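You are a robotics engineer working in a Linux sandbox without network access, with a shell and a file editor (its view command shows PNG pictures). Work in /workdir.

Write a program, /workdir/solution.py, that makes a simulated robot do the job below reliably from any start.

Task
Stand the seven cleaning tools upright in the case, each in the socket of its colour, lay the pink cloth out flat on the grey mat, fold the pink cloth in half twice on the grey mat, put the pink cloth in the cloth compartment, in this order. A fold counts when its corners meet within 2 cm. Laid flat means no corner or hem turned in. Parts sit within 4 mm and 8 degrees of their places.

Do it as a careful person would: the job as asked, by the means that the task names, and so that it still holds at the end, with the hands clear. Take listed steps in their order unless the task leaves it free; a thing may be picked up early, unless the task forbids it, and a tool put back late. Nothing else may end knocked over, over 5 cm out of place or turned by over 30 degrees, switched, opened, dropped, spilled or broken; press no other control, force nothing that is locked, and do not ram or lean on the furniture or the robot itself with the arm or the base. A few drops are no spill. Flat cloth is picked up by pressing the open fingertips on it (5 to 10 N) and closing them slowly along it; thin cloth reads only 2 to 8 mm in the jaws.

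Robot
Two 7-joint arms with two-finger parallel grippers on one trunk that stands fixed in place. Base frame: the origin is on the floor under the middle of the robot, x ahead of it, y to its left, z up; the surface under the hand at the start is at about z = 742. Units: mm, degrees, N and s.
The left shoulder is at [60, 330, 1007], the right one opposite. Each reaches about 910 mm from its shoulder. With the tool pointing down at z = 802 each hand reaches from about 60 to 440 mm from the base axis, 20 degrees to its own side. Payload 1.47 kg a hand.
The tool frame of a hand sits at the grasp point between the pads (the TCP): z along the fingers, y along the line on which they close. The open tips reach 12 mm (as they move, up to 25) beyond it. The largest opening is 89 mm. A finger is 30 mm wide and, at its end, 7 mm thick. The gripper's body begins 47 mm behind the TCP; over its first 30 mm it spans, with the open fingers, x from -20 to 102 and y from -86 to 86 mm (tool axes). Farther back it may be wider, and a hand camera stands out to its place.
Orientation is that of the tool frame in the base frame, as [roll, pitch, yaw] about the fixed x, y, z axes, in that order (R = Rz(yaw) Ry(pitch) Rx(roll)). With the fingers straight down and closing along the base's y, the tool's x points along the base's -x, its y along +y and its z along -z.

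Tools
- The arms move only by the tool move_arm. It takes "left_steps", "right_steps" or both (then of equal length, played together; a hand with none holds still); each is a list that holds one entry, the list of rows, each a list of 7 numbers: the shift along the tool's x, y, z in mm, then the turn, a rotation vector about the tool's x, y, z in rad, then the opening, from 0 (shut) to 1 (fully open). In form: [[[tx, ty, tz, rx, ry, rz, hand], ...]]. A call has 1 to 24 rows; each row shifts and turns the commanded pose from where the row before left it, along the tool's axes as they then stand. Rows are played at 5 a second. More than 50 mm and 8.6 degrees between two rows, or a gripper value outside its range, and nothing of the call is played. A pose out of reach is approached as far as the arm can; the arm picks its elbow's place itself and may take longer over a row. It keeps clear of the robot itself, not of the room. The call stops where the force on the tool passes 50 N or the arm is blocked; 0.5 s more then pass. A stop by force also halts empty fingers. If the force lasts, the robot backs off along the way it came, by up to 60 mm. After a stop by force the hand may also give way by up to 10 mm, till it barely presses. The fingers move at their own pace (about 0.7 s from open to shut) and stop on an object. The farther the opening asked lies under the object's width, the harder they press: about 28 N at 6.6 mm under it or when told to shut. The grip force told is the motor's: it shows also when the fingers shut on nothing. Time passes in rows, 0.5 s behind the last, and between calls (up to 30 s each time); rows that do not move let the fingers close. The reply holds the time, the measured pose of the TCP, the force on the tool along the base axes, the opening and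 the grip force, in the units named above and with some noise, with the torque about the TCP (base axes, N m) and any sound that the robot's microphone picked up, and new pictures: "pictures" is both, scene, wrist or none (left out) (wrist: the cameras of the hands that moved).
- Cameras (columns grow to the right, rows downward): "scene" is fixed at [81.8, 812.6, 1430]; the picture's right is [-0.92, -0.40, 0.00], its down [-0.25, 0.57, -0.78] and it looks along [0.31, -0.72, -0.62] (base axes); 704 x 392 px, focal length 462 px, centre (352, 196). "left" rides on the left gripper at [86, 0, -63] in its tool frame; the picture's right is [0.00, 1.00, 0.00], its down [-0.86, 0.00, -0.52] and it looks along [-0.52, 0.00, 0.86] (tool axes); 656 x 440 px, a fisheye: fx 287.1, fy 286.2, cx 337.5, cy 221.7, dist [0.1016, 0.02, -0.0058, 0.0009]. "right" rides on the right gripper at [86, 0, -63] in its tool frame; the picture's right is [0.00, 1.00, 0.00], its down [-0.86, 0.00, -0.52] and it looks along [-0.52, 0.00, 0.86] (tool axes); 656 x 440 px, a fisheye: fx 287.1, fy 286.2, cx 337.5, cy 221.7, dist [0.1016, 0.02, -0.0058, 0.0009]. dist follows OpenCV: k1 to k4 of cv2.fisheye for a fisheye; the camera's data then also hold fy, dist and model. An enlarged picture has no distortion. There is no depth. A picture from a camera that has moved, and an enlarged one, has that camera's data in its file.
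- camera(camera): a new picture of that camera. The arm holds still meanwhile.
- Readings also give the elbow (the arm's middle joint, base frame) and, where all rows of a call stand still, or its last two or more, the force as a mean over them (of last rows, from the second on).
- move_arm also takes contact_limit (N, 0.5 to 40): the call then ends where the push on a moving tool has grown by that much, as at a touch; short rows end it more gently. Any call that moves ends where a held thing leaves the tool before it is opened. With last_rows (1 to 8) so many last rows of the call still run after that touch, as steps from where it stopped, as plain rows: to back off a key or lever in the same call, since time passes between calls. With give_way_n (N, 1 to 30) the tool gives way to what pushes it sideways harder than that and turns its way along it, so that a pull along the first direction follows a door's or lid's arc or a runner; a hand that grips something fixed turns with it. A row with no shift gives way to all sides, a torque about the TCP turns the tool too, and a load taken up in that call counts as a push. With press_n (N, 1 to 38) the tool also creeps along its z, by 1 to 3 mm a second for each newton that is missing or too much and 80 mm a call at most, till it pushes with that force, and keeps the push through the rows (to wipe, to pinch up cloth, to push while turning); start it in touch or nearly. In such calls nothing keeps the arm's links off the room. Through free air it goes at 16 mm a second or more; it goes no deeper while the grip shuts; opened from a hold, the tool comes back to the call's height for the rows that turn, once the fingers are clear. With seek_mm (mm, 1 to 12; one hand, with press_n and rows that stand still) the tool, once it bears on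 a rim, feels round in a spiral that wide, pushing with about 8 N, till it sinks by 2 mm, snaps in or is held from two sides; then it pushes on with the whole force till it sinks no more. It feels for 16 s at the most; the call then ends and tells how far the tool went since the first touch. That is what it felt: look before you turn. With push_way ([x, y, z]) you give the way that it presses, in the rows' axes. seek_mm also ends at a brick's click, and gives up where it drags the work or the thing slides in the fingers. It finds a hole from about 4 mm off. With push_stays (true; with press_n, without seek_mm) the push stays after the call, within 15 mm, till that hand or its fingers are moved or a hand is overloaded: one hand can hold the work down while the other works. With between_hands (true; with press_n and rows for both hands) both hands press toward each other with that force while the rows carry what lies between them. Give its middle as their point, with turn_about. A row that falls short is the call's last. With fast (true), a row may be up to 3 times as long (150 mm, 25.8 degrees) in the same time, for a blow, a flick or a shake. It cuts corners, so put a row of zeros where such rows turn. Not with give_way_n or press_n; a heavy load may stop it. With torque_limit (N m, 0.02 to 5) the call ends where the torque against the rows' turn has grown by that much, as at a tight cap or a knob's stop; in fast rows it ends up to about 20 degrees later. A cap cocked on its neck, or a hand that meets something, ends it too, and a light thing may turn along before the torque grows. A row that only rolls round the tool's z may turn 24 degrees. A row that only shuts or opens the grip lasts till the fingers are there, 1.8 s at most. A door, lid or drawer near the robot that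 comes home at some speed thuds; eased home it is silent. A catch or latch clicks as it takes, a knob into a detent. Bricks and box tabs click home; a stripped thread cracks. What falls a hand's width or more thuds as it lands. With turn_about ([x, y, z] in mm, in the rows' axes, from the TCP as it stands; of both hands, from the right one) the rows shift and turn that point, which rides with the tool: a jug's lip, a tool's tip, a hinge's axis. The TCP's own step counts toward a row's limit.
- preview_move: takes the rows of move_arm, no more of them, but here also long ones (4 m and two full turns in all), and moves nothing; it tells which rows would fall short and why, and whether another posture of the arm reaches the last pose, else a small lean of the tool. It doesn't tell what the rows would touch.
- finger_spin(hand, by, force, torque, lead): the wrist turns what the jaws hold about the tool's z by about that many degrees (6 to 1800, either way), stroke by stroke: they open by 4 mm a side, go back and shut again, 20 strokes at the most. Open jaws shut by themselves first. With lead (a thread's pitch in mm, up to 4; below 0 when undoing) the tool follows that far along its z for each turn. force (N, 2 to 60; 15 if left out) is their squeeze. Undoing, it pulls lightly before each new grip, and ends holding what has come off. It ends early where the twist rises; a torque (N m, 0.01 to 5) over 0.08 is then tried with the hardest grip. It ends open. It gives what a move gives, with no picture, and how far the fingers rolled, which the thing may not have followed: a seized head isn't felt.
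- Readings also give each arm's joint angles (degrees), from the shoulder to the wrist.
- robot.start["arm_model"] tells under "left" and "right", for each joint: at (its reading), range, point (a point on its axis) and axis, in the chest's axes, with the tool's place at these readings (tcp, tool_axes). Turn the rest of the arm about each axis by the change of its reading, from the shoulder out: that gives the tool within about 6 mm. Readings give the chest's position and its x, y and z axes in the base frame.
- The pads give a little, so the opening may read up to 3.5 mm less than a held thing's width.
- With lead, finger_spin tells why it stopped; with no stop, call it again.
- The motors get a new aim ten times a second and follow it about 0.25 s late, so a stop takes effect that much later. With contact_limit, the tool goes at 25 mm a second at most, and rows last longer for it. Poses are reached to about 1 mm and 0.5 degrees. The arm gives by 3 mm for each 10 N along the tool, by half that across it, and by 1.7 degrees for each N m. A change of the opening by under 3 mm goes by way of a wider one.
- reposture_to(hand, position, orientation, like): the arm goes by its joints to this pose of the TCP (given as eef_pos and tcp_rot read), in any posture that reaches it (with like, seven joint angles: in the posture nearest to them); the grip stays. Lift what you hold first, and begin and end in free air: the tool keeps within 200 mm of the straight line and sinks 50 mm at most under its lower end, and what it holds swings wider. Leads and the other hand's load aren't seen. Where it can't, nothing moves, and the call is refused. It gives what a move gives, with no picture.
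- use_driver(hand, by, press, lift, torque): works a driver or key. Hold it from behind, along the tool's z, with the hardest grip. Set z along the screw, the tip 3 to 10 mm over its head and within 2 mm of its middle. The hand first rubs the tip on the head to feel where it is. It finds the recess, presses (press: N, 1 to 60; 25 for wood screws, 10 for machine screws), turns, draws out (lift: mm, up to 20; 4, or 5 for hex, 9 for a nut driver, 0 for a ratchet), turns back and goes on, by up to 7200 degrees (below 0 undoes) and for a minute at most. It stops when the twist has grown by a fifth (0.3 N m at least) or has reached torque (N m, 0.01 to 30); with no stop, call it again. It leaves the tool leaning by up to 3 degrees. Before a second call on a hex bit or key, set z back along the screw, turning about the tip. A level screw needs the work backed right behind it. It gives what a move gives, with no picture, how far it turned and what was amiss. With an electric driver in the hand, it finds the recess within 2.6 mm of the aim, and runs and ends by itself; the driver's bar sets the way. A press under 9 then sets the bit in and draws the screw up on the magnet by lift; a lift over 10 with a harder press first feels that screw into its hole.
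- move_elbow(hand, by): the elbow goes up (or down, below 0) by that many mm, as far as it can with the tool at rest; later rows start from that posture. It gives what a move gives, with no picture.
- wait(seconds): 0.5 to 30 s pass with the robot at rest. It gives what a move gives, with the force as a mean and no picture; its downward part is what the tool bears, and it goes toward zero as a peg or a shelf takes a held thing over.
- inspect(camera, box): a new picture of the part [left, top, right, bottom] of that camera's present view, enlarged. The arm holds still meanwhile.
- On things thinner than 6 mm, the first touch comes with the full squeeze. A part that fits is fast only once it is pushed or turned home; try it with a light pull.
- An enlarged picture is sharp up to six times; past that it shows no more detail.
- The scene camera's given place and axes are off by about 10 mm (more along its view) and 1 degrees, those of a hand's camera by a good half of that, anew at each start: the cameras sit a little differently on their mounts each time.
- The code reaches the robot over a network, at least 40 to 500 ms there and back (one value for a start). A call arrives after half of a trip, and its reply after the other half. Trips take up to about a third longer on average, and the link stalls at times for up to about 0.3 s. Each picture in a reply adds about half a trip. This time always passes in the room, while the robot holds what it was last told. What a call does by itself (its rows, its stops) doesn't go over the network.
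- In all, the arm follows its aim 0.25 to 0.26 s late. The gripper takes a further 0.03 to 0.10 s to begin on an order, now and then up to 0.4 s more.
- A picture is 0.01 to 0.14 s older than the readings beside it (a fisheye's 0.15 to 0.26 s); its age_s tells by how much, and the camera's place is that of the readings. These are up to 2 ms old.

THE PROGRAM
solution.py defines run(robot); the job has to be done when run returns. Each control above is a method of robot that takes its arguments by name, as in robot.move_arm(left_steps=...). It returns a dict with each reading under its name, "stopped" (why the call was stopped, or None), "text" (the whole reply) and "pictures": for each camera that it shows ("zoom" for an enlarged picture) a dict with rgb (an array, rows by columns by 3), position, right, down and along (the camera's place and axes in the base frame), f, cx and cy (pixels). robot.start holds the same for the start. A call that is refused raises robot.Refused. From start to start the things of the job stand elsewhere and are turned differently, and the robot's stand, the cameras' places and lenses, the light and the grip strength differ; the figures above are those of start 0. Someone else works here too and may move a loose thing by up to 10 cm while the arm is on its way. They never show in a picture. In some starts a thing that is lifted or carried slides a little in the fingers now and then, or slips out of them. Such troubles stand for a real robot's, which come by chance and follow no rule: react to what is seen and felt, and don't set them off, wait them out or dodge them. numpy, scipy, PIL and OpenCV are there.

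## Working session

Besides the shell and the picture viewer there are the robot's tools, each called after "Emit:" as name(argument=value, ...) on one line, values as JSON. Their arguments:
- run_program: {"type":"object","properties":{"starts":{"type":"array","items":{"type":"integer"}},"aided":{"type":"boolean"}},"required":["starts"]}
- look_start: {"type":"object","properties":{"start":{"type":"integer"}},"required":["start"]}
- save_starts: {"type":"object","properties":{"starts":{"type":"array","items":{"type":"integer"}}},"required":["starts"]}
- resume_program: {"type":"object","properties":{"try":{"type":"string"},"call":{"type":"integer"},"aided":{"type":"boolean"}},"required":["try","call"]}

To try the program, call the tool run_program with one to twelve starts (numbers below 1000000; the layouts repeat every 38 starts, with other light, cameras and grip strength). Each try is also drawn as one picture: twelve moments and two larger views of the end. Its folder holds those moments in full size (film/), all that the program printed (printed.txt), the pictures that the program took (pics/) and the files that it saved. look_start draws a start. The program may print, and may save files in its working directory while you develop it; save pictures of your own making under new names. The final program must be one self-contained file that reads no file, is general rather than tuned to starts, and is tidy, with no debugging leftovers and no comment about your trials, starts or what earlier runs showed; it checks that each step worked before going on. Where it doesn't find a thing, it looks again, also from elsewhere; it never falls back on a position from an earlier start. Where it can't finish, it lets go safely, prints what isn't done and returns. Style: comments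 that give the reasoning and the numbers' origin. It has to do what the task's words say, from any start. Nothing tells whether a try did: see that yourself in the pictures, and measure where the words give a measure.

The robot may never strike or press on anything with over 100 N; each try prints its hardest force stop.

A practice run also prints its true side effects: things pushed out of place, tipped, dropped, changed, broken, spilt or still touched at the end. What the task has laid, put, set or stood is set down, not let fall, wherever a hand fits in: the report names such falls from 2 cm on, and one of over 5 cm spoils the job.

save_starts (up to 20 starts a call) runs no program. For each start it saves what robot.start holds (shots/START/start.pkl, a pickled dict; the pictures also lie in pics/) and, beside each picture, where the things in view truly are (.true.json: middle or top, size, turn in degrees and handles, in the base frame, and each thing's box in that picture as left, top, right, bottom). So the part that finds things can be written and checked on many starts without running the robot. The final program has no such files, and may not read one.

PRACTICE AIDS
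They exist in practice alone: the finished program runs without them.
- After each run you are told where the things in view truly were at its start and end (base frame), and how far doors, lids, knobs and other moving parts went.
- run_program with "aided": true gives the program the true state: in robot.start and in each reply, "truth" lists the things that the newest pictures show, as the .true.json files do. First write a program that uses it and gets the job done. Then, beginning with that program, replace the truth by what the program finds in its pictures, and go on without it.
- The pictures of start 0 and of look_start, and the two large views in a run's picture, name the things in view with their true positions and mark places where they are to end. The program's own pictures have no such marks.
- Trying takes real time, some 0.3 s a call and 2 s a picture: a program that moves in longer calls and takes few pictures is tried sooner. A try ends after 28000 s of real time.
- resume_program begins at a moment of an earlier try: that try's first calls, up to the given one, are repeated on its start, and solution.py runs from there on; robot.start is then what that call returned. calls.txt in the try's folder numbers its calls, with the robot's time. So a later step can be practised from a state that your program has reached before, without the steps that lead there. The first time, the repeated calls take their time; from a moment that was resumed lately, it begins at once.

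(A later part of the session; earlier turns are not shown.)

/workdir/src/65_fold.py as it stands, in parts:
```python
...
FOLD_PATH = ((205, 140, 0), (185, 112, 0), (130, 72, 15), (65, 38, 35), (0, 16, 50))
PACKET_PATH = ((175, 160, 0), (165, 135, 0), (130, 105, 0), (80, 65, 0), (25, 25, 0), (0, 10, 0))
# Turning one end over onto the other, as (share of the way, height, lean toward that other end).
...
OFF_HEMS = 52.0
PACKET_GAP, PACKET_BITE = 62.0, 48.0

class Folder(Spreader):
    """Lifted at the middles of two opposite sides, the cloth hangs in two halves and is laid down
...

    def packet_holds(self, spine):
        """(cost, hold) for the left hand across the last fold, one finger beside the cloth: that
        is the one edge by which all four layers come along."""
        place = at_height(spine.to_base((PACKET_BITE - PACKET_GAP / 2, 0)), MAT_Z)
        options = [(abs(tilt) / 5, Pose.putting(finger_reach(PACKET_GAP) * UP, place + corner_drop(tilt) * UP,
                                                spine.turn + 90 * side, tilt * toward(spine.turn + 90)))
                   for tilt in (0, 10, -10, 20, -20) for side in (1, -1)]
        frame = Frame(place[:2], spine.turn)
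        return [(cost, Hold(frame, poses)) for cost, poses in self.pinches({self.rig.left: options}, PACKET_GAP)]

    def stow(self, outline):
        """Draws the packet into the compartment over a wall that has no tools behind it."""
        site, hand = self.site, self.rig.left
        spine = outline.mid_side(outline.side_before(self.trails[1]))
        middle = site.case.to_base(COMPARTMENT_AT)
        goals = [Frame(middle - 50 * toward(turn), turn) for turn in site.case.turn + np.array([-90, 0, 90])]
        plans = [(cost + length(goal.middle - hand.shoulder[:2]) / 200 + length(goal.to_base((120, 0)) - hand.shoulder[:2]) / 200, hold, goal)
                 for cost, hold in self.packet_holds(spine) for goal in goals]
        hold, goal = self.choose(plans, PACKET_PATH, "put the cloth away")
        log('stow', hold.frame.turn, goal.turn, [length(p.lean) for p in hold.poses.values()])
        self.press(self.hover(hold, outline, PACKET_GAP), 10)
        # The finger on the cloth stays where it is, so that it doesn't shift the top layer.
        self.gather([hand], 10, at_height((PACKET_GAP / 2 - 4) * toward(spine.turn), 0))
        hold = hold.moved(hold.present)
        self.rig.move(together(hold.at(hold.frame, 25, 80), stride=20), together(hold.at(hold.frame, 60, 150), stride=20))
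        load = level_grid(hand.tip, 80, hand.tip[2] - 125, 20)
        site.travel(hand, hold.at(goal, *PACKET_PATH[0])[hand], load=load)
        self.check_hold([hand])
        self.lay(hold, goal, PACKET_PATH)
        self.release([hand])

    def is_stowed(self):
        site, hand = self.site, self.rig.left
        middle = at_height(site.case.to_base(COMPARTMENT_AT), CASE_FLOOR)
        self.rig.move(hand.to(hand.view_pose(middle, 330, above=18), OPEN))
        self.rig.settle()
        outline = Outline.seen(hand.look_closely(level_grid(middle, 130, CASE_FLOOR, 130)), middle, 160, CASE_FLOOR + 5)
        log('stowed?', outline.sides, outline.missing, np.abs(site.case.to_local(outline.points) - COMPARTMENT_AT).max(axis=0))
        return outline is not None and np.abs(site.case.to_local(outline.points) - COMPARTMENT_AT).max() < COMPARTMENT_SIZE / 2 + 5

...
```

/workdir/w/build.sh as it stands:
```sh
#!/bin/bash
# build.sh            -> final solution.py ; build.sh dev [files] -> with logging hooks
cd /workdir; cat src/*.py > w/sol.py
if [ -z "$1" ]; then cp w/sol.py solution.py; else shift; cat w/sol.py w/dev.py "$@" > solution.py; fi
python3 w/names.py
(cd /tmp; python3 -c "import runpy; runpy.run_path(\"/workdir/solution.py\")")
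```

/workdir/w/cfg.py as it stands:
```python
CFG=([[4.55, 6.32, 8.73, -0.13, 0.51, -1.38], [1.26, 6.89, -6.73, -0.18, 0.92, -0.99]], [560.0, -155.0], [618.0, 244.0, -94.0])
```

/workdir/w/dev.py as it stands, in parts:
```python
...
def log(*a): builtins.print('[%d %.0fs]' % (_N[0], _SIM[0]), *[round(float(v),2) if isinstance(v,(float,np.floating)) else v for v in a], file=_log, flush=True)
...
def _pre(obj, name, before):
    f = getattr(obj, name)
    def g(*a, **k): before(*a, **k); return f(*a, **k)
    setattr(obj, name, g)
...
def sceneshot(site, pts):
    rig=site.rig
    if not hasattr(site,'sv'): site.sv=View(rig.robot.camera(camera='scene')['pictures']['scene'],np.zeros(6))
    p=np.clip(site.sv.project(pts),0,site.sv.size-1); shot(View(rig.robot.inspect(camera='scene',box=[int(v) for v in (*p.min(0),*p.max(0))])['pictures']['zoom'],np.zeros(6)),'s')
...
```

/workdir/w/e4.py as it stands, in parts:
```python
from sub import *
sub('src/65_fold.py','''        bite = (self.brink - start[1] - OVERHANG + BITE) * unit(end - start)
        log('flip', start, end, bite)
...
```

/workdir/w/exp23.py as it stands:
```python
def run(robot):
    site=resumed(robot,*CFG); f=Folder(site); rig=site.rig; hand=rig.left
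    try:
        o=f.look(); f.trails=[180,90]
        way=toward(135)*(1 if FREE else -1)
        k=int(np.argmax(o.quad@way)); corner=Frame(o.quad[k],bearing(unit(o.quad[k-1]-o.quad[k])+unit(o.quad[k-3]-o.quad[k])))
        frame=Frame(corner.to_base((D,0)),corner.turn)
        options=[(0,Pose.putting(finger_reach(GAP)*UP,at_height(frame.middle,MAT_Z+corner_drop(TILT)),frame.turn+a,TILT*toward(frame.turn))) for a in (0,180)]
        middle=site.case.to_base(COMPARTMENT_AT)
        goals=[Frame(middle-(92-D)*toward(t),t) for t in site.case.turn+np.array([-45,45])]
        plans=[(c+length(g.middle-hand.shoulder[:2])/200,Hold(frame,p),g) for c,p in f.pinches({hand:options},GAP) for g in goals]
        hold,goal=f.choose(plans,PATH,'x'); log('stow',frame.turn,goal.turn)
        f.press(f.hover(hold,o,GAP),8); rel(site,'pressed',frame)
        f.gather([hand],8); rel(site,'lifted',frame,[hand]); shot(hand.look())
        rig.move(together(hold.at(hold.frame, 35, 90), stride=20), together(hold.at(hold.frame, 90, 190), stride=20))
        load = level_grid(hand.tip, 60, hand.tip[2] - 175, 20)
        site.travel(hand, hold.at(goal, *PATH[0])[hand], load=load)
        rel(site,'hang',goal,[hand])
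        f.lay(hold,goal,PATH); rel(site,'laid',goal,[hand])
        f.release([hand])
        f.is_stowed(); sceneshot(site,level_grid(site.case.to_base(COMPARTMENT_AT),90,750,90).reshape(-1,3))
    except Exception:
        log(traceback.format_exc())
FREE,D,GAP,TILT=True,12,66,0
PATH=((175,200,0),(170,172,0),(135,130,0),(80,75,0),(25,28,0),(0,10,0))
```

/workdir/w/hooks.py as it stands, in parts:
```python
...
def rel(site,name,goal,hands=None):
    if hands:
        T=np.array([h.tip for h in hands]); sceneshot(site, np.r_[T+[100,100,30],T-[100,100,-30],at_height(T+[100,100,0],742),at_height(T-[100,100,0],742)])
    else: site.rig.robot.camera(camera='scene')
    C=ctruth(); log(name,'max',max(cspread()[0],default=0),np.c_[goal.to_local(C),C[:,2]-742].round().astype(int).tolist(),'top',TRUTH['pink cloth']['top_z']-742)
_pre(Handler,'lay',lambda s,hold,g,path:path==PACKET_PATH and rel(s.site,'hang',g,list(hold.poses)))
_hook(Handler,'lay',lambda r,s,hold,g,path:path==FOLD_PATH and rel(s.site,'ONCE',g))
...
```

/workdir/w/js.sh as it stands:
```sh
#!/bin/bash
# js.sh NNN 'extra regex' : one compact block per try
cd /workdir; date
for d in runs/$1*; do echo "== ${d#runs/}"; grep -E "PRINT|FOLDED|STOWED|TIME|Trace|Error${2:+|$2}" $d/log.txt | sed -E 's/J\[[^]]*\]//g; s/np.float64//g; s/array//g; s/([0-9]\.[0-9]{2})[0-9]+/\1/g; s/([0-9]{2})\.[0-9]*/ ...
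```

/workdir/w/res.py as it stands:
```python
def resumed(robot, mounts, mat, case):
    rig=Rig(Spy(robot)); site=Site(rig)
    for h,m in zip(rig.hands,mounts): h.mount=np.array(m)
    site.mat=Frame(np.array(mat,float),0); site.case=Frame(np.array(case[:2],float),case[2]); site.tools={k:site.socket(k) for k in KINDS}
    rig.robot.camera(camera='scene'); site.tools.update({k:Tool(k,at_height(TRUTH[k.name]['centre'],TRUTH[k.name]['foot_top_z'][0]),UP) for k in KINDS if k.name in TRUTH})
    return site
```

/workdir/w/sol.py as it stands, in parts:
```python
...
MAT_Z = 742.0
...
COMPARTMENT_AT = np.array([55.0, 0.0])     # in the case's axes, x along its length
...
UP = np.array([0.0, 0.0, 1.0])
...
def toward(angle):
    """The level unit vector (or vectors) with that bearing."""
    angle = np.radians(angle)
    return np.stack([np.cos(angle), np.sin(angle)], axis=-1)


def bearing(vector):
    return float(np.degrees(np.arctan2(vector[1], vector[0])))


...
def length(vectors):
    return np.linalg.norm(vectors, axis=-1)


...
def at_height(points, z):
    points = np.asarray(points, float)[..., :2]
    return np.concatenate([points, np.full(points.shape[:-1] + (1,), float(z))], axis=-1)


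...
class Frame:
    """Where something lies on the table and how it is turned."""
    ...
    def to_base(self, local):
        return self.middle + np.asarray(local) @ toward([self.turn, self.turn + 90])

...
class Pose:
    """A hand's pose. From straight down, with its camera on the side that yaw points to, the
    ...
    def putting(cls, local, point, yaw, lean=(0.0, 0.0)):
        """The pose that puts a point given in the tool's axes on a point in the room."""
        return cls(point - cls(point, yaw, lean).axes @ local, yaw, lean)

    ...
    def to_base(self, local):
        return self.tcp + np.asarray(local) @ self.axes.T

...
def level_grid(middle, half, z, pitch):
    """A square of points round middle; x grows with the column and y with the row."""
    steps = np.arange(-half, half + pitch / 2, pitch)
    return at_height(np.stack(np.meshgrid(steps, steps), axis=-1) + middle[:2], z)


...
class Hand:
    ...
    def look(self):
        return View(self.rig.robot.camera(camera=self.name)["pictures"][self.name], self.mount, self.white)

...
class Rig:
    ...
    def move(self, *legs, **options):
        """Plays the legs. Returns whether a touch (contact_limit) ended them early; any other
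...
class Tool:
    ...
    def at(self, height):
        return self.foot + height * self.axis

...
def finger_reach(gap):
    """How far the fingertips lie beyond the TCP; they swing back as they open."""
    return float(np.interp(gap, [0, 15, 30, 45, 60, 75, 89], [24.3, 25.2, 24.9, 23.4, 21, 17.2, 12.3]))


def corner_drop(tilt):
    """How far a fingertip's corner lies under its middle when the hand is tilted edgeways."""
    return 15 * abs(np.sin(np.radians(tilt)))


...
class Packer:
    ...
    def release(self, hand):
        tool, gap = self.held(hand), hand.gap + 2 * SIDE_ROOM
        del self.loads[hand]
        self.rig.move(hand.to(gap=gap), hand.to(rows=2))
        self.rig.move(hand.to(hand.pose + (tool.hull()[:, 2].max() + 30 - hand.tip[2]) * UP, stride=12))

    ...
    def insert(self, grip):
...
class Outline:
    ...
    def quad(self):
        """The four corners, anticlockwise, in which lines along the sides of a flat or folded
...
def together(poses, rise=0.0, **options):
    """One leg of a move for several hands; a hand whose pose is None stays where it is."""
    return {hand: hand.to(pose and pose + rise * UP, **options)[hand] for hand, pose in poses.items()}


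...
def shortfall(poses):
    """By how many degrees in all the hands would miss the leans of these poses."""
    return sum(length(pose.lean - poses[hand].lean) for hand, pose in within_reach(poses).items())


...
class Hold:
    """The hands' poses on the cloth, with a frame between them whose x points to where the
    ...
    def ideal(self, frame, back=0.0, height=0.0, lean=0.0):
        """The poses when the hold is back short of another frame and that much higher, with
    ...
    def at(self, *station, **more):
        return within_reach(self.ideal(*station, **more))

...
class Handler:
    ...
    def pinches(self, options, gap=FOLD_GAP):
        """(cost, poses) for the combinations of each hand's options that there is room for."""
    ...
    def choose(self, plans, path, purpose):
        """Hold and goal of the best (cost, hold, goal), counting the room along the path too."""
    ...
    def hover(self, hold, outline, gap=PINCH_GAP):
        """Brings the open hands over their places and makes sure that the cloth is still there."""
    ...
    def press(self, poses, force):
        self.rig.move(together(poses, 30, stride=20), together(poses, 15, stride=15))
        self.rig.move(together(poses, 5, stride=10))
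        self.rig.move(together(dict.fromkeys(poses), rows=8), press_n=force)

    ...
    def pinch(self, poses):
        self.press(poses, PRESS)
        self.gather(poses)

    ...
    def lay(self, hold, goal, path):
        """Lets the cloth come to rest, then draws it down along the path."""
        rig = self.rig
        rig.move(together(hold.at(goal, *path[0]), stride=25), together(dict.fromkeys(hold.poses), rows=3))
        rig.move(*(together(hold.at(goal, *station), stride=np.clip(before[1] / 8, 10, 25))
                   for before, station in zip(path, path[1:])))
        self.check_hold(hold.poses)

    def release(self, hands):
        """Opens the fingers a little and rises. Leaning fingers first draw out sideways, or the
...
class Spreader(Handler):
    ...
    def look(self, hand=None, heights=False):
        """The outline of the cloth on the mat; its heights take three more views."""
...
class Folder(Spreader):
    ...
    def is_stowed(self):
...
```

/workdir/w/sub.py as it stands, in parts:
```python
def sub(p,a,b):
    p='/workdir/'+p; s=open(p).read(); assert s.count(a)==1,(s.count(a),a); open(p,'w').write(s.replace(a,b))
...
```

View /workdir/w/a.png

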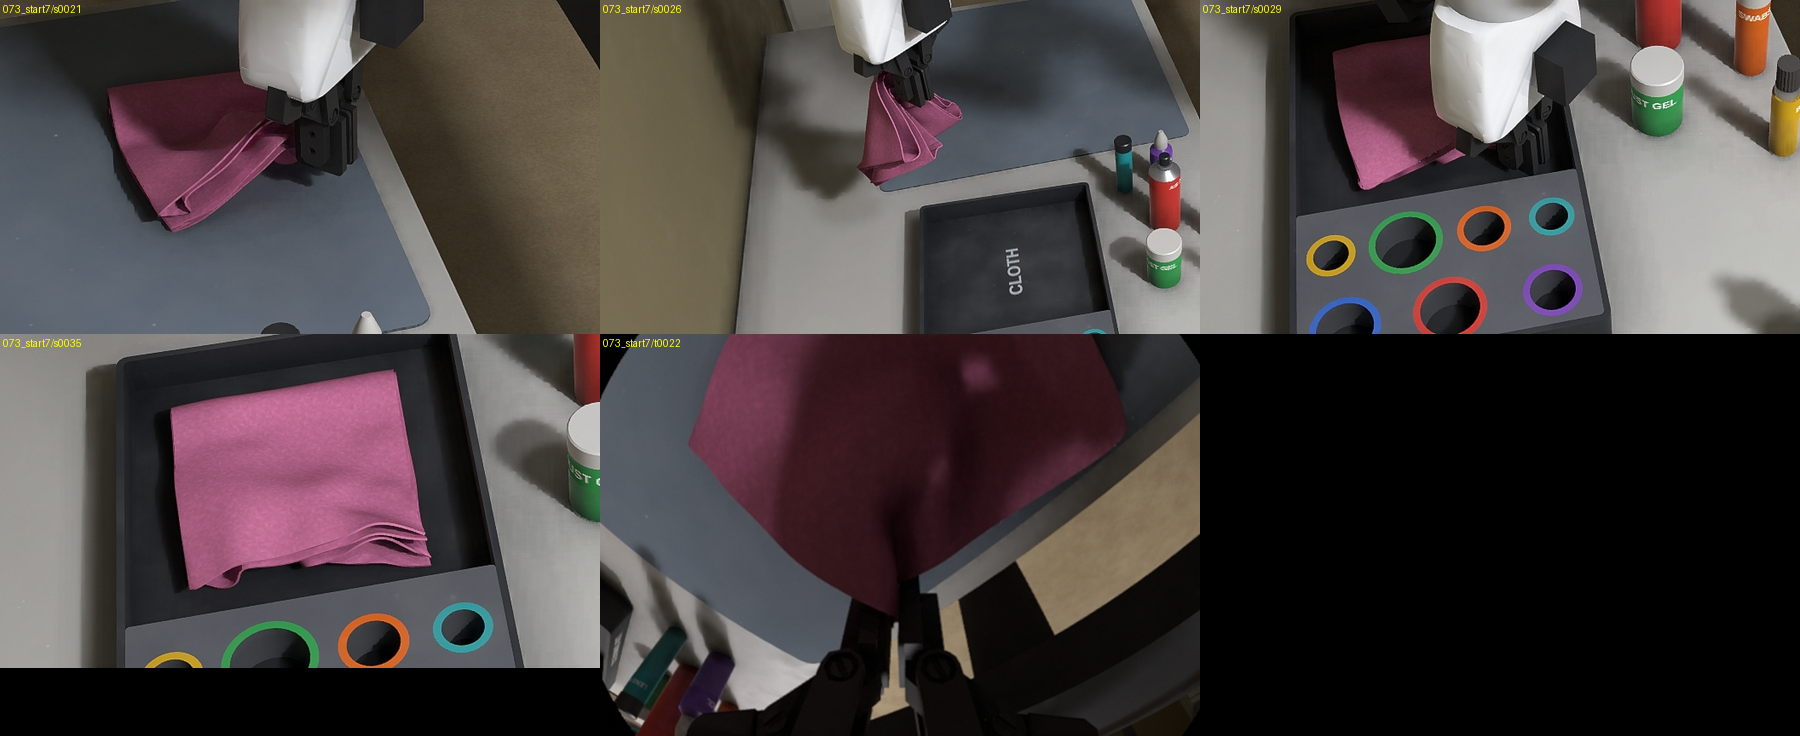

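```bash
cd /workdir
python3 - <<'E'
import sys; sys.path.insert(0,'w')
from sub import *
p='w/exp23.py'
sub(p,"        f.is_stowed();","""        rel(site,'released',goal)
        for d in (25,8):
            P=hold.at(goal,d,0); rig.move(together(P,45,gap=0)); f.press(P,6); rel(site,'patting',goal); rig.move(together(P,25,stride=10),together(P,80)); rel(site,'patted',goal)
        f.is_stowed();""")
sub(p,"FREE,D,GAP,TILT=True,12,66,0","FREE,D,GAP,TILT=True,18,78,0")
sub(p,"np.array([-45,45])","np.array([-45])")
E
w/build.sh dev w/cfg.py w/res.py w/hooks.py w/exp23.py; cat w/t12.py; cat w/tab.py | head -40
```

```text
from t8 import *
import sol
def go(s,off):
    site=dry(s); site.tools={k:site.socket(k) for k in KINDS}; f=Folder(site); out=[]; rig=site.rig
    sol.log=lambda *a: a[0]=='flip' or out.append(' '.join('%.1f'%v if isinstance(v,float) else str(np.round(v).astype(int)) if isinstance(v,(list,np.ndarray)) else str(v) for v in a))
    sol.Outline.still_in=lambda *a: True; sol.Hand.look=sol.Hand.look_closely=lambda *a: None
    G=[]; lay=f.lay
    def lay2(h,g,p): G.append(g); lay(h,g,p)
    f.lay=lay2; t=time.time(); fp=f.flip_poses; F=[]
    def fp2(*a): F.append(fp(*a)); return F[-1]
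    f.flip_poses=fp2
    try:
        f.fold_once(poly(site.mat.to_base(off+rectangle(-HALF,HALF,HALF)))); rig.rest(rig.left); rig.rest(rig.right)
        P=G[-1].to_base(rectangle(-24,112,HALF)); f.fold_again(poly(P)); out.append(str([int(shortfall(i)) for i in F[-1]]))
        P[:,1]=np.maximum(P[:,1],P[:,1].mean()); rig.rest(rig.right); f.stow(poly(P))
    except Setback as e: out.append('SETBACK %s'%e)
    print(s,site.mat.middle,' '.join(out).replace('  ',' ').replace('[ ','['),'sim %d cpu %d'%(rig.robot.n,time.time()-t))
for s in map(int,sys.argv[1:]): go(s,np.array([25,0]))
import json,pickle,numpy as np
def truth(i):
    T={}
    for c in ['scene','left','right']:
        for t in json.load(open(f'/workdir/shots/{i}/pics/000_{c}.true.json'))['things']: T.setdefault(t['name'],t)
    return T
if __name__=='__main__':
  sizes={}
  for i in range(38):
    try:T=truth(i)
    except Exception: continue
    d=pickle.load(open(f'shots/{i}/start.pkl','rb'))
    c=T['black kit case'];m=T.get('grey mat',{'top':None,'yaw':None});cl=T.get('pink cloth',{'centre':[0,0],'lies_open':0,'top_z':0})
    tools=[t for n,t in T.items() if n.split()[0] in 'blue red purple yellow green orange teal'.split() and 'size' in t]
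    P=np.array([t['centre'][:2] for t in tools]);R=np.array([t['size'][0]/2 for t in tools])
    D=np.linalg.norm(P[:,None]-P[None],axis=2)-R[:,None]-R[None]+np.eye(len(P))*1e3
    for n,t in T.items(): sizes.setdefault(n,set()).add(tuple(t.get('size',[])))
    print(i,'case',c['centre'][:2],c['yaw'],c['foot_top_z'],'mat',m['top'],m['yaw'],'cl',cl['centre'][:2],cl['lies_open'],cl['top_z'],'n',len(tools),'x',P[:,0].min(),P[:,0].max(),'y',P[:,1].min(),P[:,1].max(),'gap %.0f'%D.min())
  for k,v in sizes.items(): print(k,v)
```

Emit:
resume_program(try="072_start7", call=196, aided=true)

```text
start 7: the program ran to its end; ended at 403 s after 8 calls; force stops 0; side effects: none; picture: runs/074_start7/film.png
truly, at the start (base frame, mm): black kit case middle [618.0, 244.0, 755.0], turned -94.0 degrees; blue screen spray middle [405.0, 447.0, 788.0], turned 42.0 degrees; red air duster middle [441.0, 161.0, 792.0], turned -107.0 degrees; purple dropper bottle middle [427.0, 94.0, 779.0], turned -81.0 degrees; yellow keyboard brush middle [385.0, 283.0, 783.0], turned -88.0 degrees; green gel pot middle [462.0, 235.0, 768.0], turned 141.0 degrees; orange swab tube middle [383.0, 205.0, 782.0], turned 174.0 degrees; teal lens pen middle [472.0, 94.0, 778.0], turned 41.0 degrees; pink cloth middle [587.0, -113.0, 760.0], its own corners [[494.0, -69.0, 757.0], [564.0, -99.0, 743.0], [570.0, -166.0, 765.0], [652.0, -12.0, 743.0]], 32% lying open; grey mat top [560.0, -155.0, 742.0], turned -90.0 degrees; cloth compartment top [615.0, 189.0, 746.0], turned -94.0 degrees
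truly, at the end (base frame, mm): black kit case middle [618.0, 244.0, 755.0], turned -94.0 degrees; blue screen spray middle [405.0, 447.0, 788.0], turned 42.0 degrees; red air duster middle [441.0, 161.0, 792.0], turned -107.0 degrees; purple dropper bottle middle [427.0, 94.0, 779.0], turned -81.0 degrees; yellow keyboard brush middle [385.0, 283.0, 783.0], turned -88.0 degrees; green gel pot middle [462.0, 235.0, 768.0], turned 141.0 degrees; orange swab tube middle [383.0, 205.0, 782.0], turned 174.0 degrees; teal lens pen middle [472.0, 94.0, 778.0], turned 41.0 degrees; pink cloth middle [458.0, -161.0, 747.0], its own corners [[395.0, -98.0, 754.0], [397.0, -94.0, 743.0], [396.0, -95.0, 744.0], [393.0, -95.0, 750.0]], 23% lying open; grey mat top [560.0, -155.0, 742.0], turned -90.0 degrees; cloth compartment top [615.0, 189.0, 746.0], turned -94.0 degrees; teal t-shirt middle [388.0, 836.0, 784.0], its own corners (two of the hem, then the upper outer ends) [[295.0, 828.0, 744.0], [399.0, 855.0, 742.0], [308.0, 708.0, 752.0], [320.0, 896.0, 741.0]], the middle of its top edge [499.0, 804.0, 744.0], 12% lying open; light switch rocker middle [886.0, -330.0, 1143.0], turned to 7.0 degrees (shut -7.0, open 7.0)
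truly, parts that move: light switch rocker turns from -7 (shut) to 7 (open) degrees: 7 at the start, 7 to 7 on the way, 7 at the end
```

```bash
cd /workdir; W=200 w/js.sh 074 'max|pinched|ed\?|\] (f[lo]|stow)|^ |Setback|Fell|STOW'; python3 w/mont.py 3 500 runs/074_start7/[st]0*.png
```

```text
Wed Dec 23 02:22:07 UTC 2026
== 074_start7
[8] Traceback (most recent call last):
 File "solution.py",line 2272,in run
 hold,goal=f.choose(plans,PATH,'x'); log('stow',frame.turn,goal.turn)
 ~~~~~~~~^^^^^^^^^^^^^^^^
 File "solution.py",line 1535,in choose
 raise NoRoom(f"there is no room to {purpose}")Traceback (most recent call last):
  File "/workdir/w/mont.py", line 24, in <module>
    mont([f for s in sys.argv[3:] for f in expand(s)],'w/a.png',int(sys.argv[1]),int(sys.argv[2]))
    ~~~~^^^^^^^^^^^^^^^^^^^^^^^^^^^^^^^^^^^^^^^^^^^^^^^^^^^^^^^^^^^^^^^^^^^^^^^^^^^^^^^^^^^^^^^^^^
  File "/workdir/w/mont.py", line 5, in mont
    ims=[Image.open(f).convert('RGB') for f in files]
         ~~~~~~~~~~^^^
    fp = builtins.open(filename, "rb")
FileNotFoundError: [Errno 2] No such file or directory: 'runs/074_start7/[st]0*.png'
```

View /workdir/w/a.png

```text
The path /workdir/w/a.png does not exist. Please provide a valid path.
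```

```bash
cd /workdir; python3 w/tab.py | head -38 | cut -d'l' -f1 | sed 's/\.0//g; s/\[740, 770\]//' | paste - - | column -t -s$'\t'; cat w/t8.py | head -50; cat src/50_clothsee.py | sed -n '1,200p' | grep -n 'def \|^[A-Z]'
```

```text
# dry run of the cloth motions with a kinematic fake robot
from t4 import *
class Dry:
    def __init__(s,start): s.start=start; s.r=dict(start); s.n=0
    def move_arm(s,**k):
        for h,side in (('left',1),('right',-1)):
            for row in k.get(h+'_steps',[[]])[0][:4 if k.get('contact_limit')==2 else 99]:
                assert length(np.array(row[:3]))<50.01 and np.degrees(length(np.array(row[3:6])))<8.61,row
                R=Rotation.from_euler('xyz',s.r[h+'_tcp_rot'],degrees=True)
                s.r[h+'_eef_pos']=s.r[h+'_eef_pos']+R.apply(row[:3]); s.r[h+'_tcp_rot']=(R*Rotation.from_rotvec(row[3:6])).as_euler('xyz',degrees=True); s.r[h+'_finger_gap']=max(2.4,89*row[6]); s.r[h+'_joint angles']=EASY_POSTURE
        s.n+=len(next(iter(k.values()))[0])*.2+.5
        s.r['stopped']='as much as was asked' if k.get('contact_limit')==2 else None; return s.r
    def __getattr__(s,n): return lambda **k: s.r
def dry(s):
    site=fake(s); site.tools={k:site.socket(k) for k in KINDS}; site.rig.robot=Dry(site.rig.robot.start)
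    for h in site.rig.hands: site.rig.rest(h)
    return site
def poly(P): return Outline(np.concatenate([np.linspace(a,b,int(length(b-a)*2),endpoint=False) for a,b in zip(P,np.roll(P,-1,0))]))
if __name__=='__main__':
  for s in (0,1,11,16):
    site=dry(s); f=Folder(site); M=site.mat.to_base
    outs=iter([poly(M([(-60,-60),(60,-60),(60,60),(-60,60)])),poly(M([(-165,140),(40,-125),(140,-115),(130,-20)])),poly(M([(-140,140),(-140,-140),(140,-140),(140,140)]))])
    f.look=lambda *a: next(outs); import sol; sol.log=print; t=time.time()
    f.spread(); print(s,site.rig.robot.n,time.time()-t)
4:OUTLINE_PITCH = 0.5
7:OFF_CORNER = 46.0
10:def pinkness(view):
30:    def promise(self):
41:    def __init__(self, points, z=MAT_Z):
48:    def seen(cls, view, middle, half, z=MAT_Z):
64:    def grown(self, margin):
69:    def measure_heights(self, view, others):
80:    def still_in(self, view):
91:    def _indices(self, along, start, stop):
95:    def _stretch(self, along, start, stop):
100:    def corners(self):
121:    def edge(self, along):
128:    def off_corners(self, edge):
131:    def hems(self):
140:    def quad(self):
159:    def sides(self):
164:    def missing(self):
168:    def mid_side(self, k):
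182:    def side_before(self, turn):bash: column: command not found
```

```bash
cd /workdir; python3 w/tab.py | head -38 | sed 's/ cl .*//; s/\.0//g; s/\[740, 770\]//; s/, 742\] -90/]/' | paste - - ; cat src/50_clothsee.py
```

```text
0 case [540, 179] 2  mat [410, -155]	1 case [655, 244] -17  mat [560, -105]
2 case [669, 285] 95  mat [510, -155]	3 case [673, 315] 13  mat [560, -155]
4 case [718, 302] 44  mat [610, -55]	5 case [719, 250] 79  mat [560, -155]
6 case [642, 361] -20  mat [510, -55]	7 case [618, 244] -94  mat [560, -155]
8 case [660, 287] -88  mat [560, -105]	9 case [580, 220] -75  mat [510, -155]
10 case [681, 278] -108  mat [560, -105]	11 case [751, 428] -96  mat [610, 45]
12 case [613, 196] -111  mat [510, -155]	13 case [453, 232] 76  mat [410, -155]
14 case [667, 318] -40  mat [560, -55]	15 case [663, 305] -24  mat [560, -105]
16 case [709, 109] 101  mat [660, -255]	17 case [672, 317] -41  mat None None
18 case [525, 218] 71  mat [410, -155]	19 case [659, 352] 119  mat [510, -55]
20 case [595, 301] -83  mat [510, -155]	21 case [642, 218] 31  mat [560, -155]
22 case [748, 220] 12  mat [610, -155]	23 case [567, 224] -90  mat [510, -155]
24 case [729, 246] -18  mat [610, -155]	25 case [766, 273] -172  mat [610, -105]
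26 case [681, 327] 34  mat [560, -55]	27 case [733, 371] 97  mat [610, -105]
28 case [621, 272] -159  mat [510, -155]	29 case [651, 286] 17  mat [510, -105]
30 case [619, 340] 16  mat [510, -55]	31 case [666, 407] 91  mat [610, -155]
32 case [593, 320] 94  mat [560, -55]	33 case [617, 152] 3  mat [510, -155]
34 case [567, 186] 16  mat [510, -155]	35 case [667, 300] 176  mat [560, -55]
36 case [648, 271] -99  mat [610, -105]	37 case [642, 238] -113  mat [560, -105]
# ------------------------------------------------------------------------------------------
# Seeing the cloth
# ------------------------------------------------------------------------------------------
OUTLINE_PITCH = 0.5
# A pinch leaves a crease. From this far off a corner on, the cloth's weight flattens it again;
# nearer, the corner would stay turned up.
OFF_CORNER = 46.0


def pinkness(view):
    """Above 0 on the cloth. Red exceeds green there by a fifth of their sum or more, in light
    and in shade; unlike on the red and the purple tool, blue lies between the two."""
    red, green, blue = cv2.split(cv2.GaussianBlur(view.rgb, (0, 0), 0.7))
    excess = red - green
    return np.minimum.reduce([excess - 0.13 * (red + green) - 3,
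                              4 * (blue - green - 0.06 * excess), 2 * (red - blue) + 0.3 * excess])


@dataclass
class Corner:
    """A sharp, jutting point of the cloth's outline."""
    along: float            # how far round the outline it is
    at: np.ndarray
    sides: np.ndarray       # unit vectors away from the point, forward and back along the outline
    runs: np.ndarray        # how far the outline keeps about straight along each of them
    blunt: float            # how far the outline stays behind the point where the sides meet
    height: float

    @property
    def promise(self):
        """From 0 to 1: how much this looks like one of the cloth's own corners, lying free.
        Those are sharp and square with straight hems, where a fold is rounded and raised."""
        angle = np.degrees(np.arccos(np.clip(self.sides[0] @ self.sides[1], -1, 1)))
        return (np.exp(-((angle - 88) / 25) ** 2 - (self.blunt / 1.6) ** 2 - (self.height / 8) ** 2)
                * np.sqrt(np.prod(np.clip(self.runs / 45, 0, 1))))


class Outline:
    """The cloth's outline, anticlockwise, as it falls on the level z that the cloth lies on."""

    def __init__(self, points, z=MAT_Z):
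        self.points, self.z = points, z
        self.heights = np.zeros(len(points))
        self.share = cv2.contourArea(points.astype(np.float32)) / CLOTH_SIZE ** 2
        self.middle = (points.min(axis=0) + points.max(axis=0)) / 2

    @classmethod
    def seen(cls, view, middle, half, z=MAT_Z):
        """The outline of the largest pink patch within half of middle, or None."""
        pitch = max(OUTLINE_PITCH, half / 600)
        grid = level_grid(middle, half, z, pitch)
        pink = view.resample(pinkness(view), grid) > 0
        contours, _ = cv2.findContours(pink.astype(np.uint8), cv2.RETR_EXTERNAL, cv2.CHAIN_APPROX_NONE)
        contour = max(contours, key=cv2.contourArea, default=None)
        if contour is None or cv2.contourArea(contour) * pitch ** 2 < 0.05 * CLOTH_SIZE ** 2:
            return None
        if cv2.contourArea(contour, oriented=True) < 0:
            contour = contour[::-1]
        points = gaussian_filter1d(grid[contour[:, 0, 1], contour[:, 0, 0], :2], 1.0, axis=0, mode="wrap")
        way = np.r_[0, np.cumsum(length(np.diff(points, axis=0)))]
        even = np.arange(0, way[-1], OUTLINE_PITCH)
        return cls(np.stack([np.interp(even, way, column) for column in points.T], axis=1), z)

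    def grown(self, margin):
        """The outline's points, that much further out, on its level."""
        forward = unit(np.roll(self.points, -6, axis=0) - np.roll(self.points, 6, axis=0))
        return at_height(self.points + margin * forward[:, ::-1] * [1, -1], self.z)

    def measure_heights(self, view, others):
        """Each point of the outline lies somewhere on its ray in the view that it came from:
        no lower than where that ray first runs over pink in all the other views."""
        levels = np.arange(0.0, 41.0, 2.0)
        feet = self.grown(-1.5)
        rays = (view.position - feet) / (view.position[2] - self.z)
        points = feet + levels[:, None, None] * rays
        pink = np.all([(other.sample(pinkness(other), points) > 0) | ~other.shows(points) for other in others], axis=0)
        pink[-1] = True
        self.heights = levels[np.argmax(pink, axis=0)]

    def still_in(self, view):
        """Whether all the pink in a later view can belong to a cloth within this outline."""
        grid = level_grid(self.middle, 260, self.z, 4.0)
        pink = grid[view.resample(pinkness(view), grid) > 0]
        polygon = self.points[::8].astype(np.float32)
        # A heap is up to 60 mm high, so each ray is followed that far up.
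        rays = (view.position - pink) / (view.position[2] - self.z)
        within = [any(cv2.pointPolygonTest(polygon, tuple((foot + height * ray)[:2]), True) > -8
                      for height in (0, 20, 40, 60)) for foot, ray in zip(pink[::7], rays[::7])]
        return len(within) > 10 and np.mean(within) > 0.93

    def _indices(self, along, start, stop):
        steps = (along + np.arange(start, stop, np.sign(stop - start) * OUTLINE_PITCH)) / OUTLINE_PITCH
        return np.rint(steps).astype(int) % len(self.points)

    def _stretch(self, along, start, stop):
        """The outline from start to stop mm beyond a point on it (negative: before it)."""
        return self.points[self._indices(along, start, stop)]

    @cached_property
    def corners(self):
        reach = int(5 / OUTLINE_PITCH)
        chords = (np.roll(self.points, -reach, axis=0) - self.points) @ [1, 1j]
        bend = np.degrees(np.angle(chords * np.roll(chords, reach).conj()))
        corners = []
        for index in np.flatnonzero((bend > 35) & (bend == maximum_filter1d(bend, 2 * reach, mode="wrap"))):
            along, anchors, sides, runs = index * OUTLINE_PITCH, [], [], []
            for way in (1, -1):
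                near, far = self._stretch(along, 2.5 * way, 10 * way), self._stretch(along, 2.5 * way, 330 * way)
                side = unit(near[-4:].mean(axis=0) - near[:4].mean(axis=0))
                # A hem may curve gently; it has ended where it has swerved by 30 degrees.
                swerved = unit(far[reach:] - far[:-reach]) @ side < np.cos(np.radians(30))
                anchors.append(near.mean(axis=0))
                sides.append(side)
                runs.append(5 + OUTLINE_PITCH * np.argmax(np.r_[swerved, True]))
            meet = anchors[0] + sides[0] * np.linalg.lstsq(np.c_[sides[0], -sides[1]], anchors[1] - anchors[0], rcond=None)[0][0]
            corners.append(Corner(along, self.points[index], np.array(sides), np.array(runs),
                                  length(self._stretch(along, -4, 4) - meet).min(),
                                  np.percentile(self.heights[self._indices(along, -14, 14)], 70)))
        return sorted(corners, key=lambda corner: -corner.promise)

    def edge(self, along):
        """The frame at a point of the outline whose x points inward, and how unfit the edge is
        there to be pinched: 0 where it is straight and on the ground, 1 where that is doubtful."""
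        piece = self._stretch(along, -22, 22)
        frame = Frame(piece[22:-22].mean(axis=0), bearing(piece[-1] - piece[0]) + 90)
        return frame, np.ptp(frame.to_local(piece)[:, 0]) / 10 + self.heights[self._indices(along, -22, 22)].mean() / 12

    def off_corners(self, edge):
        return all(length(corner.at - edge.middle) > OFF_CORNER - 8 for corner in self.corners if corner.promise > 0.4)

    def hems(self):
        """Each pair of corners that a whole, fairly straight hem could join, in the outline's order."""
        for first, second in itertools.permutations(self.corners, 2):
            way = (second.along - first.along) % (len(self.points) * OUTLINE_PITCH)
            chord = length(second.at - first.at)
            if chord > CLOTH_SIZE - 25 and way < min(chord + 15, CLOTH_SIZE + 25):
                yield first, second

    @cached_property
    def quad(self):
        """The four corners, anticlockwise, in which lines along the sides of a flat or folded
        cloth meet."""
        box = cv2.boxPoints(cv2.minAreaRect(self.points.astype(np.float32)))
        quad = box[np.argsort([bearing(point - box.mean(axis=0)) for point in box])].astype(float)
        for _ in range(2):
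            normals, distances = [], []
            for start, end in zip(quad, np.roll(quad, -1, axis=0)):
                side = Frame((start + end) / 2, bearing(end - start))
                along, inward = side.to_local(self.points).T
                near = (np.abs(along) < 0.4 * length(end - start)) & (inward < side.to_local(self.middle)[1] / 2)
                slope, offset = np.polyfit(along[near], inward[near], 1) if near.sum() > 20 else (0, 0)
                normals.append(toward(side.turn + np.degrees(np.arctan(slope)) + 90))
                distances.append(normals[-1] @ side.to_base((0, offset)))
            quad = np.array([np.linalg.solve([normals[k - 1], normals[k]], [distances[k - 1], distances[k]])
                             for k in range(4)])
        return quad

    @property
    def sides(self):
        """The lengths of the quad's sides; side k runs from its corner k to the next."""
        return length(np.roll(self.quad, -1, axis=0) - self.quad)

    @property
    def missing(self):
        """How far the cloth stays behind each corner of the quad."""
        return cKDTree(self.points).query(self.quad)[0]

    def mid_side(self, k):
        """The frame on the outline half way along a side of the quad, its x pointing across.
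        What a hem lacks in length has gone into ridges, which show as kinks in the outline."""
        middles = (self.quad + np.roll(self.quad, -1, axis=0)) / 2
        frame = Frame(middles[k % 4], bearing(middles[(k + 2) % 4] - middles[k % 4]))
        inward, along = frame.to_local(self.points).T
        start, end = along[inward < 25].min(), along[inward < 25].max()
        stations = np.linspace(start + 20, end - 20, 35)
        edge = np.array([inward[np.abs(along - station) < 1].min() for station in stations])
        kinks = np.abs(np.diff(edge) - np.median(np.diff(edge))) ** 3 + 0.01
        lacking = np.clip(CLOTH_SIZE + 5 - (end - start), 0, 16) * (end - start > 1.5 * HALF)
        shift = lacking / 2 * np.average(np.repeat([-1, 1], 17), weights=kinks)
        return Frame(frame.to_base((edge[13:22].mean(), stations[17] + shift)), frame.turn)

    def side_before(self, turn):
        """The side of the quad from which the cloth extends with about that bearing."""
        return int(np.argmin((self.quad + np.roll(self.quad, -1, axis=0)) @ toward(turn)))
```

```bash
cd /workdir; python3 - <<'E'
import sys; sys.path.insert(0,'w')
from sub import *
p='src/65_fold.py'
sub(p,'PACKET_PATH = ((175, 160, 0), (165, 135, 0), (130, 105, 0), (80, 65, 0), (25, 25, 0), (0, 10, 0))',
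 'PACKET_PATH = ((175, 305, -45), (175, 195, -45), (135, 135, -40), (80, 75, -30), (25, 30, -15), (0, 12, -5))')
sub(p,'PACKET_GAP, PACKET_BITE = 62.0, 48.0','PACKET_GAP, PACKET_BITE = 72.0, 15.0')
s=open(p).read()
a=s.index('    def packet_holds'); b=s.index('    def is_stowed')
s=s[:a]+'''    def stow(self, outline):
        """The fingers stand on the mat either side of the packet's loose corner, so they gather
        up all four layers just where these have to stay together. Hanging from there, it is laid
        down along a diagonal of the compartment."""
        case, hand = self.site.case, self.rig.left
        corner = max(outline.quad, key=lambda point: point @ toward(self.trails).sum(axis=0))
        turn = bearing(outline.quad.mean(axis=0) - corner)
        frame = Frame(corner + PACKET_BITE * toward(turn), turn)
        options = [(abs(tilt) / 3, Pose.putting(finger_reach(PACKET_GAP) * UP, at_height(frame.middle, MAT_Z + corner_drop(tilt)),
                                                yaw, tilt * toward(turn)))
                   for tilt in (0, -10, -20, 10) for yaw in (turn, turn + 180)]
        plans = []
        for (cost, poses), diagonal in itertools.product(self.pinches({hand: options}, PACKET_GAP), (45, -45, 135, -135)):
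            hold, trail = Hold(frame, poses), case.turn + diagonal
            goal = Frame(case.to_base(COMPARTMENT_AT) - (92 - PACKET_BITE) * toward(trail), trail)
            with suppress(Setback):
                strain = sum(shortfall(hold.ideal(goal, *station)) for station in PACKET_PATH)
                plans.append((cost + abs(diagonal) / 180 + strain / 40, hold, goal))
        hold, goal = self.choose(plans, PACKET_PATH, "put the cloth away")
        log('stow', hold.frame.turn, goal.turn, goal.turn - case.turn, hold.leaning, [length(p.lean) for p in hold.poses.values()], [shortfall(hold.ideal(goal, *station)) for station in PACKET_PATH])
        self.pinch(self.hover(hold, outline, PACKET_GAP))
        self.rig.move(*(together(hold.at(frame, back / 2, *rest), stride=25) for back, *rest in PACKET_PATH[-3::-1]))
        self.lay(hold, goal, PACKET_PATH)
        self.release([hand])

'''+s[b:]
open(p,'w').write(s)
E
cat > w/exp23.py <<'E'
def run(robot):
    site=resumed(robot,*CFG); f=Folder(site); rig=site.rig; hand=rig.left
    try:
        o=f.look(); f.trails=[180,90]; f.stow(o); hold,goal=_HOLD[0]
        rel(site,'released',goal)
        for d in (25,8):
            P=hold.at(goal,d,4); rig.move(together(P,45,gap=0)); f.press(P,6); rel(site,'patting',goal); rig.move(together(P,25,stride=10),together(P,80)); rel(site,'patted',goal)
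        f.is_stowed(); sceneshot(site,level_grid(site.case.to_base(COMPARTMENT_AT),90,750,90).reshape(-1,3))
    except Exception:
        log(traceback.format_exc())
E
python3 - <<'E'
import sys; sys.path.insert(0,'/workdir/w')
from sub import *
sub('/workdir/w/hooks.py',"_pre(Handler,'lay',lambda s,hold,g,path:path==PACKET_PATH and rel(s.site,'hang',g,list(hold.poses)))",
"_pre(Handler,'lay',lambda s,hold,g,path:path==PACKET_PATH and (_HOLD.__setitem__(0,(hold,g)),rel(s.site,'hang',hold.frame,list(hold.poses))))")
E
w/build.sh dev w/cfg.py w/res.py w/hooks.py w/exp23.py; cat w/build.sh; cd w; python3 t12.py 7 0 11 16 22 25 27 31 13
```

```text
#!/bin/bash
# build.sh            -> final solution.py ; build.sh dev [files] -> with logging hooks
cd /workdir; cat src/*.py > w/sol.py
if [ -z "$1" ]; then cp w/sol.py solution.py; else shift; cat w/sol.py w/dev.py "$@" > solution.py; fi
python3 w/names.py
(cd /tmp; python3 -c "import runpy; runpy.run_path(\"/workdir/solution.py\")")
7 [ 560. -155.] fold [-52 -76] 180 1 [12 12] 15.0 [0, 0, 0, 0, 0, 0, 0] stow -45.3 -139.0 -45.0 1 [0] [0 0 0 0 0 0] sim 120 cpu 0
0 [ 410. -155.] fold [8 -76] 180 1 [12 12] 0.0 [0, 0, 0, 0, 0, 0, 0] stow -45.3 -133.0 -135.0 1 [0] [0 0 0 0 0 0] sim 120 cpu 0
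11 [610.  45.] fold [-52 -76] 180 1 [12 12] 15.0 [0, 0, 0, 0, 0, 17, 20] stow -45.3 -231.0 -135.0 1 [0] [0 0 0 0 0 3] sim 120 cpu 0
16 [ 660. -255.] SETBACK there is no room to fold the cloth sim 12 cpu 0
22 [ 610. -155.] fold [-52 -76] 180 1 [12 12] 30.0 [0, 0, 0, 0, 0, 0, 0] stow -45.3 -123.0 -135.0 1 [10] [6 0 0 3 12 21] sim 119 cpu 0
25 [ 610. -105.] fold [-52 -76] 180 1 [12 12] 27.0 [0, 0, 0, 0, 0, 0, 0] stow -45.3 -127.0 45.0 1 [0] [0 0 0 0 0 0] sim 119 cpu 0
27 [ 610. -105.] fold [-52 -76] 180 1 [12 12] 27.0 [0, 0, 0, 0, 0, 0, 0] stow -45.3 142.0 45.0 1 [0] [0 0 0 0 0 0] sim 122 cpu 0
31 [ 610. -155.] fold [-52 -76] 180 1 [12 12] 30.0 [0, 0, 0, 0, 0, 0, 0] stow -45.3 136.0 45.0 1 [0] [0 0 0 0 0 0] sim 122 cpu 0
13 [ 410. -155.] fold [8 -76] 180 1 [12 12] 0.0 [0, 0, 0, 0, 0, 0, 0] stow -45.3 121.0 45.0 1 [0] [0 0 0 0 0 0] sim 122 cpu 0Traceback (most recent call last):
  File "<stdin>", line 3, in <module>
  File "/workdir/w/sub.py", line 2, in sub
    p='/workdir/'+p; s=open(p).read(); assert s.count(a)==1,(s.count(a),a); open(p,'w').write(s.replace(a,b))
                       ~~~~^^^
FileNotFoundError: [Errno 2] No such file or directory: '/workdir//workdir/w/hooks.py'
```

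Emit:
resume_program(try="072_start7", call=196, aided=true)

```text
start 7: the program ran to its end; ended at 420 s after 17 calls; force stops 0; side effects: kit cloth is still touched; picture: runs/075_start7/film.png
truly, at the start (base frame, mm): black kit case middle [618.0, 244.0, 755.0], turned -94.0 degrees; blue screen spray middle [405.0, 447.0, 788.0], turned 42.0 degrees; red air duster middle [441.0, 161.0, 792.0], turned -107.0 degrees; purple dropper bottle middle [427.0, 94.0, 779.0], turned -81.0 degrees; yellow keyboard brush middle [385.0, 283.0, 783.0], turned -88.0 degrees; green gel pot middle [462.0, 235.0, 768.0], turned 141.0 degrees; orange swab tube middle [383.0, 205.0, 782.0], turned 174.0 degrees; teal lens pen middle [472.0, 94.0, 778.0], turned 41.0 degrees; pink cloth middle [587.0, -113.0, 760.0], its own corners [[494.0, -69.0, 757.0], [564.0, -99.0, 743.0], [570.0, -166.0, 765.0], [652.0, -12.0, 743.0]], 32% lying open; grey mat top [560.0, -155.0, 742.0], turned -90.0 degrees; cloth compartment top [615.0, 189.0, 746.0], turned -94.0 degrees
truly, at the end (base frame, mm): black kit case middle [618.0, 244.0, 755.0], turned -94.0 degrees; blue screen spray middle [405.0, 447.0, 788.0], turned 42.0 degrees; red air duster middle [441.0, 161.0, 792.0], turned -107.0 degrees; purple dropper bottle middle [427.0, 94.0, 779.0], turned -81.0 degrees; yellow keyboard brush middle [385.0, 283.0, 783.0], turned -88.0 degrees; green gel pot middle [462.0, 235.0, 768.0], turned 141.0 degrees; orange swab tube middle [383.0, 205.0, 782.0], turned 174.0 degrees; teal lens pen middle [472.0, 94.0, 778.0], turned 41.0 degrees; pink cloth middle [457.0, -162.0, 747.0], its own corners [[393.0, -101.0, 753.0], [397.0, -95.0, 743.0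], [395.0, -96.0, 744.0], [392.0, -97.0, 750.0]], 23% lying open; grey mat top [560.0, -155.0, 742.0], turned -90.0 degrees; cloth compartment top [615.0, 189.0, 746.0], turned -94.0 degrees
truly, parts that move: light switch rocker turns from -7 (shut) to 7 (open) degrees: 7 at the start, 7 to 7 on the way, 7 at the end
```

```bash
cd /workdir; W=200 w/js.sh 075 'max|pinched|ed\?|\] (f[lo]|stow)|^ |Setback|Fell|STOW'; python3 w/mont.py 3 500 runs/075_start7/[st]0*.png
```

```text
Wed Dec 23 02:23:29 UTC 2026
== 075_start7
[8] stow -47 -139 -45 1 [(0.0)] [(0.0),(0.0),(0.0),(0.0),(0.0),(0.0)]
[17] Traceback (most recent call last):
 File "solution.py",line 2258,in run
 o=f.look(); f.trails=[180,90]; f.stow(o); hold,goal=_HOLD[0]
 ~~~~~~^^^
 File "solution.py",line 2066,in stow
 self.pinch(self.hover(hold,outline,PACKET_GAP))
 ~~~~~~~~~~^^^^^^^^^^^^^^^^^^^^^^^^^^^^^^^^^^^^^^^
 File "solution.py",line 1576,in pinch
 self.gather(poses)
 ~~~~~~~~~~~^^^^^^^
 File "solution.py",line 2191,in g
 r = f(*a,**k); after(r,*a,**k); return r
 File "solution.py",line 1568,in gather
 rig.move(together({hand: hand.pose + slide for hand in hands},gap=0,rows=10),
 ~~~~~~~~^^^^^^^^^^^^^^^^^^^^^^^^^^^^^^^^^^^^^^^^^^^^^^^^^^^^^^^^^^^^^^^^^^^^^^^
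 together(dict.fromkeys(hands),rows=2),press_n=force)
 ^^^^^^^^^^^^^^^^^^^^^^^^^^^^^^^^^^^^^^^^^^^^^^^^^^^^^^
 File "solution.py",line 434,in move
 raise (Slipped if "L the tool" in stopped else Setback)(stopped)Traceback (most recent call last):
  File "/workdir/w/mont.py", line 24, in <module>
    mont([f for s in sys.argv[3:] for f in expand(s)],'w/a.png',int(sys.argv[1]),int(sys.argv[2]))
    ~~~~^^^^^^^^^^^^^^^^^^^^^^^^^^^^^^^^^^^^^^^^^^^^^^^^^^^^^^^^^^^^^^^^^^^^^^^^^^^^^^^^^^^^^^^^^^
  File "/workdir/w/mont.py", line 5, in mont
    ims=[Image.open(f).convert('RGB') for f in files]
         ~~~~~~~~~~^^^
    fp = builtins.open(filename, "rb")
FileNotFoundError: [Errno 2] No such file or directory: 'runs/075_start7/[st]0*.png'
```

View /workdir/w/a.png

```text
The path /workdir/w/a.png does not exist. Please provide a valid path.
```

```bash
cd /workdir; grep -v '^ ' runs/075_start7/log.txt | tail -9 | cut -c1-420; python3 w/mont.py 1 1100 runs/075_start7/film.png
```

```text
[10 406s]   . e_arm 1  1r L [ 355.9  501.8 1023.6] F[0.3 0.1 0.6] g88.9/0 J[-11 -28 -16 133  -7  74   2]  
[11 411s]   . e_arm 17  2r L [ 399.5 -105.6  834.7] F[-0.1  1.1 -0.9] g71.9/0 J[ 34  26  20 108 -11  48  12]  
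[14 414s]   . e_arm 4  1r L [ 401.1 -104.2  773.8] F[ 0.2  0.3 -0.2] g71.9/0 J[ 37  32  16 108 -13  42  14]  
[15 416s]   . e_arm 1  1r L [ 399.7 -104.7  765.1] F[ 0.2  0.1 -0.6] g71.9/0 J[ 37  33  16 109 -13  40  13]  
[16 418s]   . e_arm 8 {'press_n': 8.0} 2r L [ 400.  -104.7  760.1] F[-1.9  2.5  6.4] M[  6 -11  -4] rot[ 0.1 -0. ] g71.9/4 J[ 38  34  16 109 -14  40  14]  
[17 420s]   . e_arm 12 {'press_n': 8.0} 2r L [ 401.3 -105.1  764.2] F[-0.8  1.3  1.4] M[-7 -3 -1] rot[ 0. -0.] g54.4/0 J[ 37  33  16 108 -13  40  13]  stopped in row 2 (left hand): the held thing left the tool; the commanded pose is now the measured one
[17 420s] Traceback (most recent call last):
<run_path>.Slipped: stopped in row 2 (left hand): the held thing left the tool; the commanded pose is now the measured one
```

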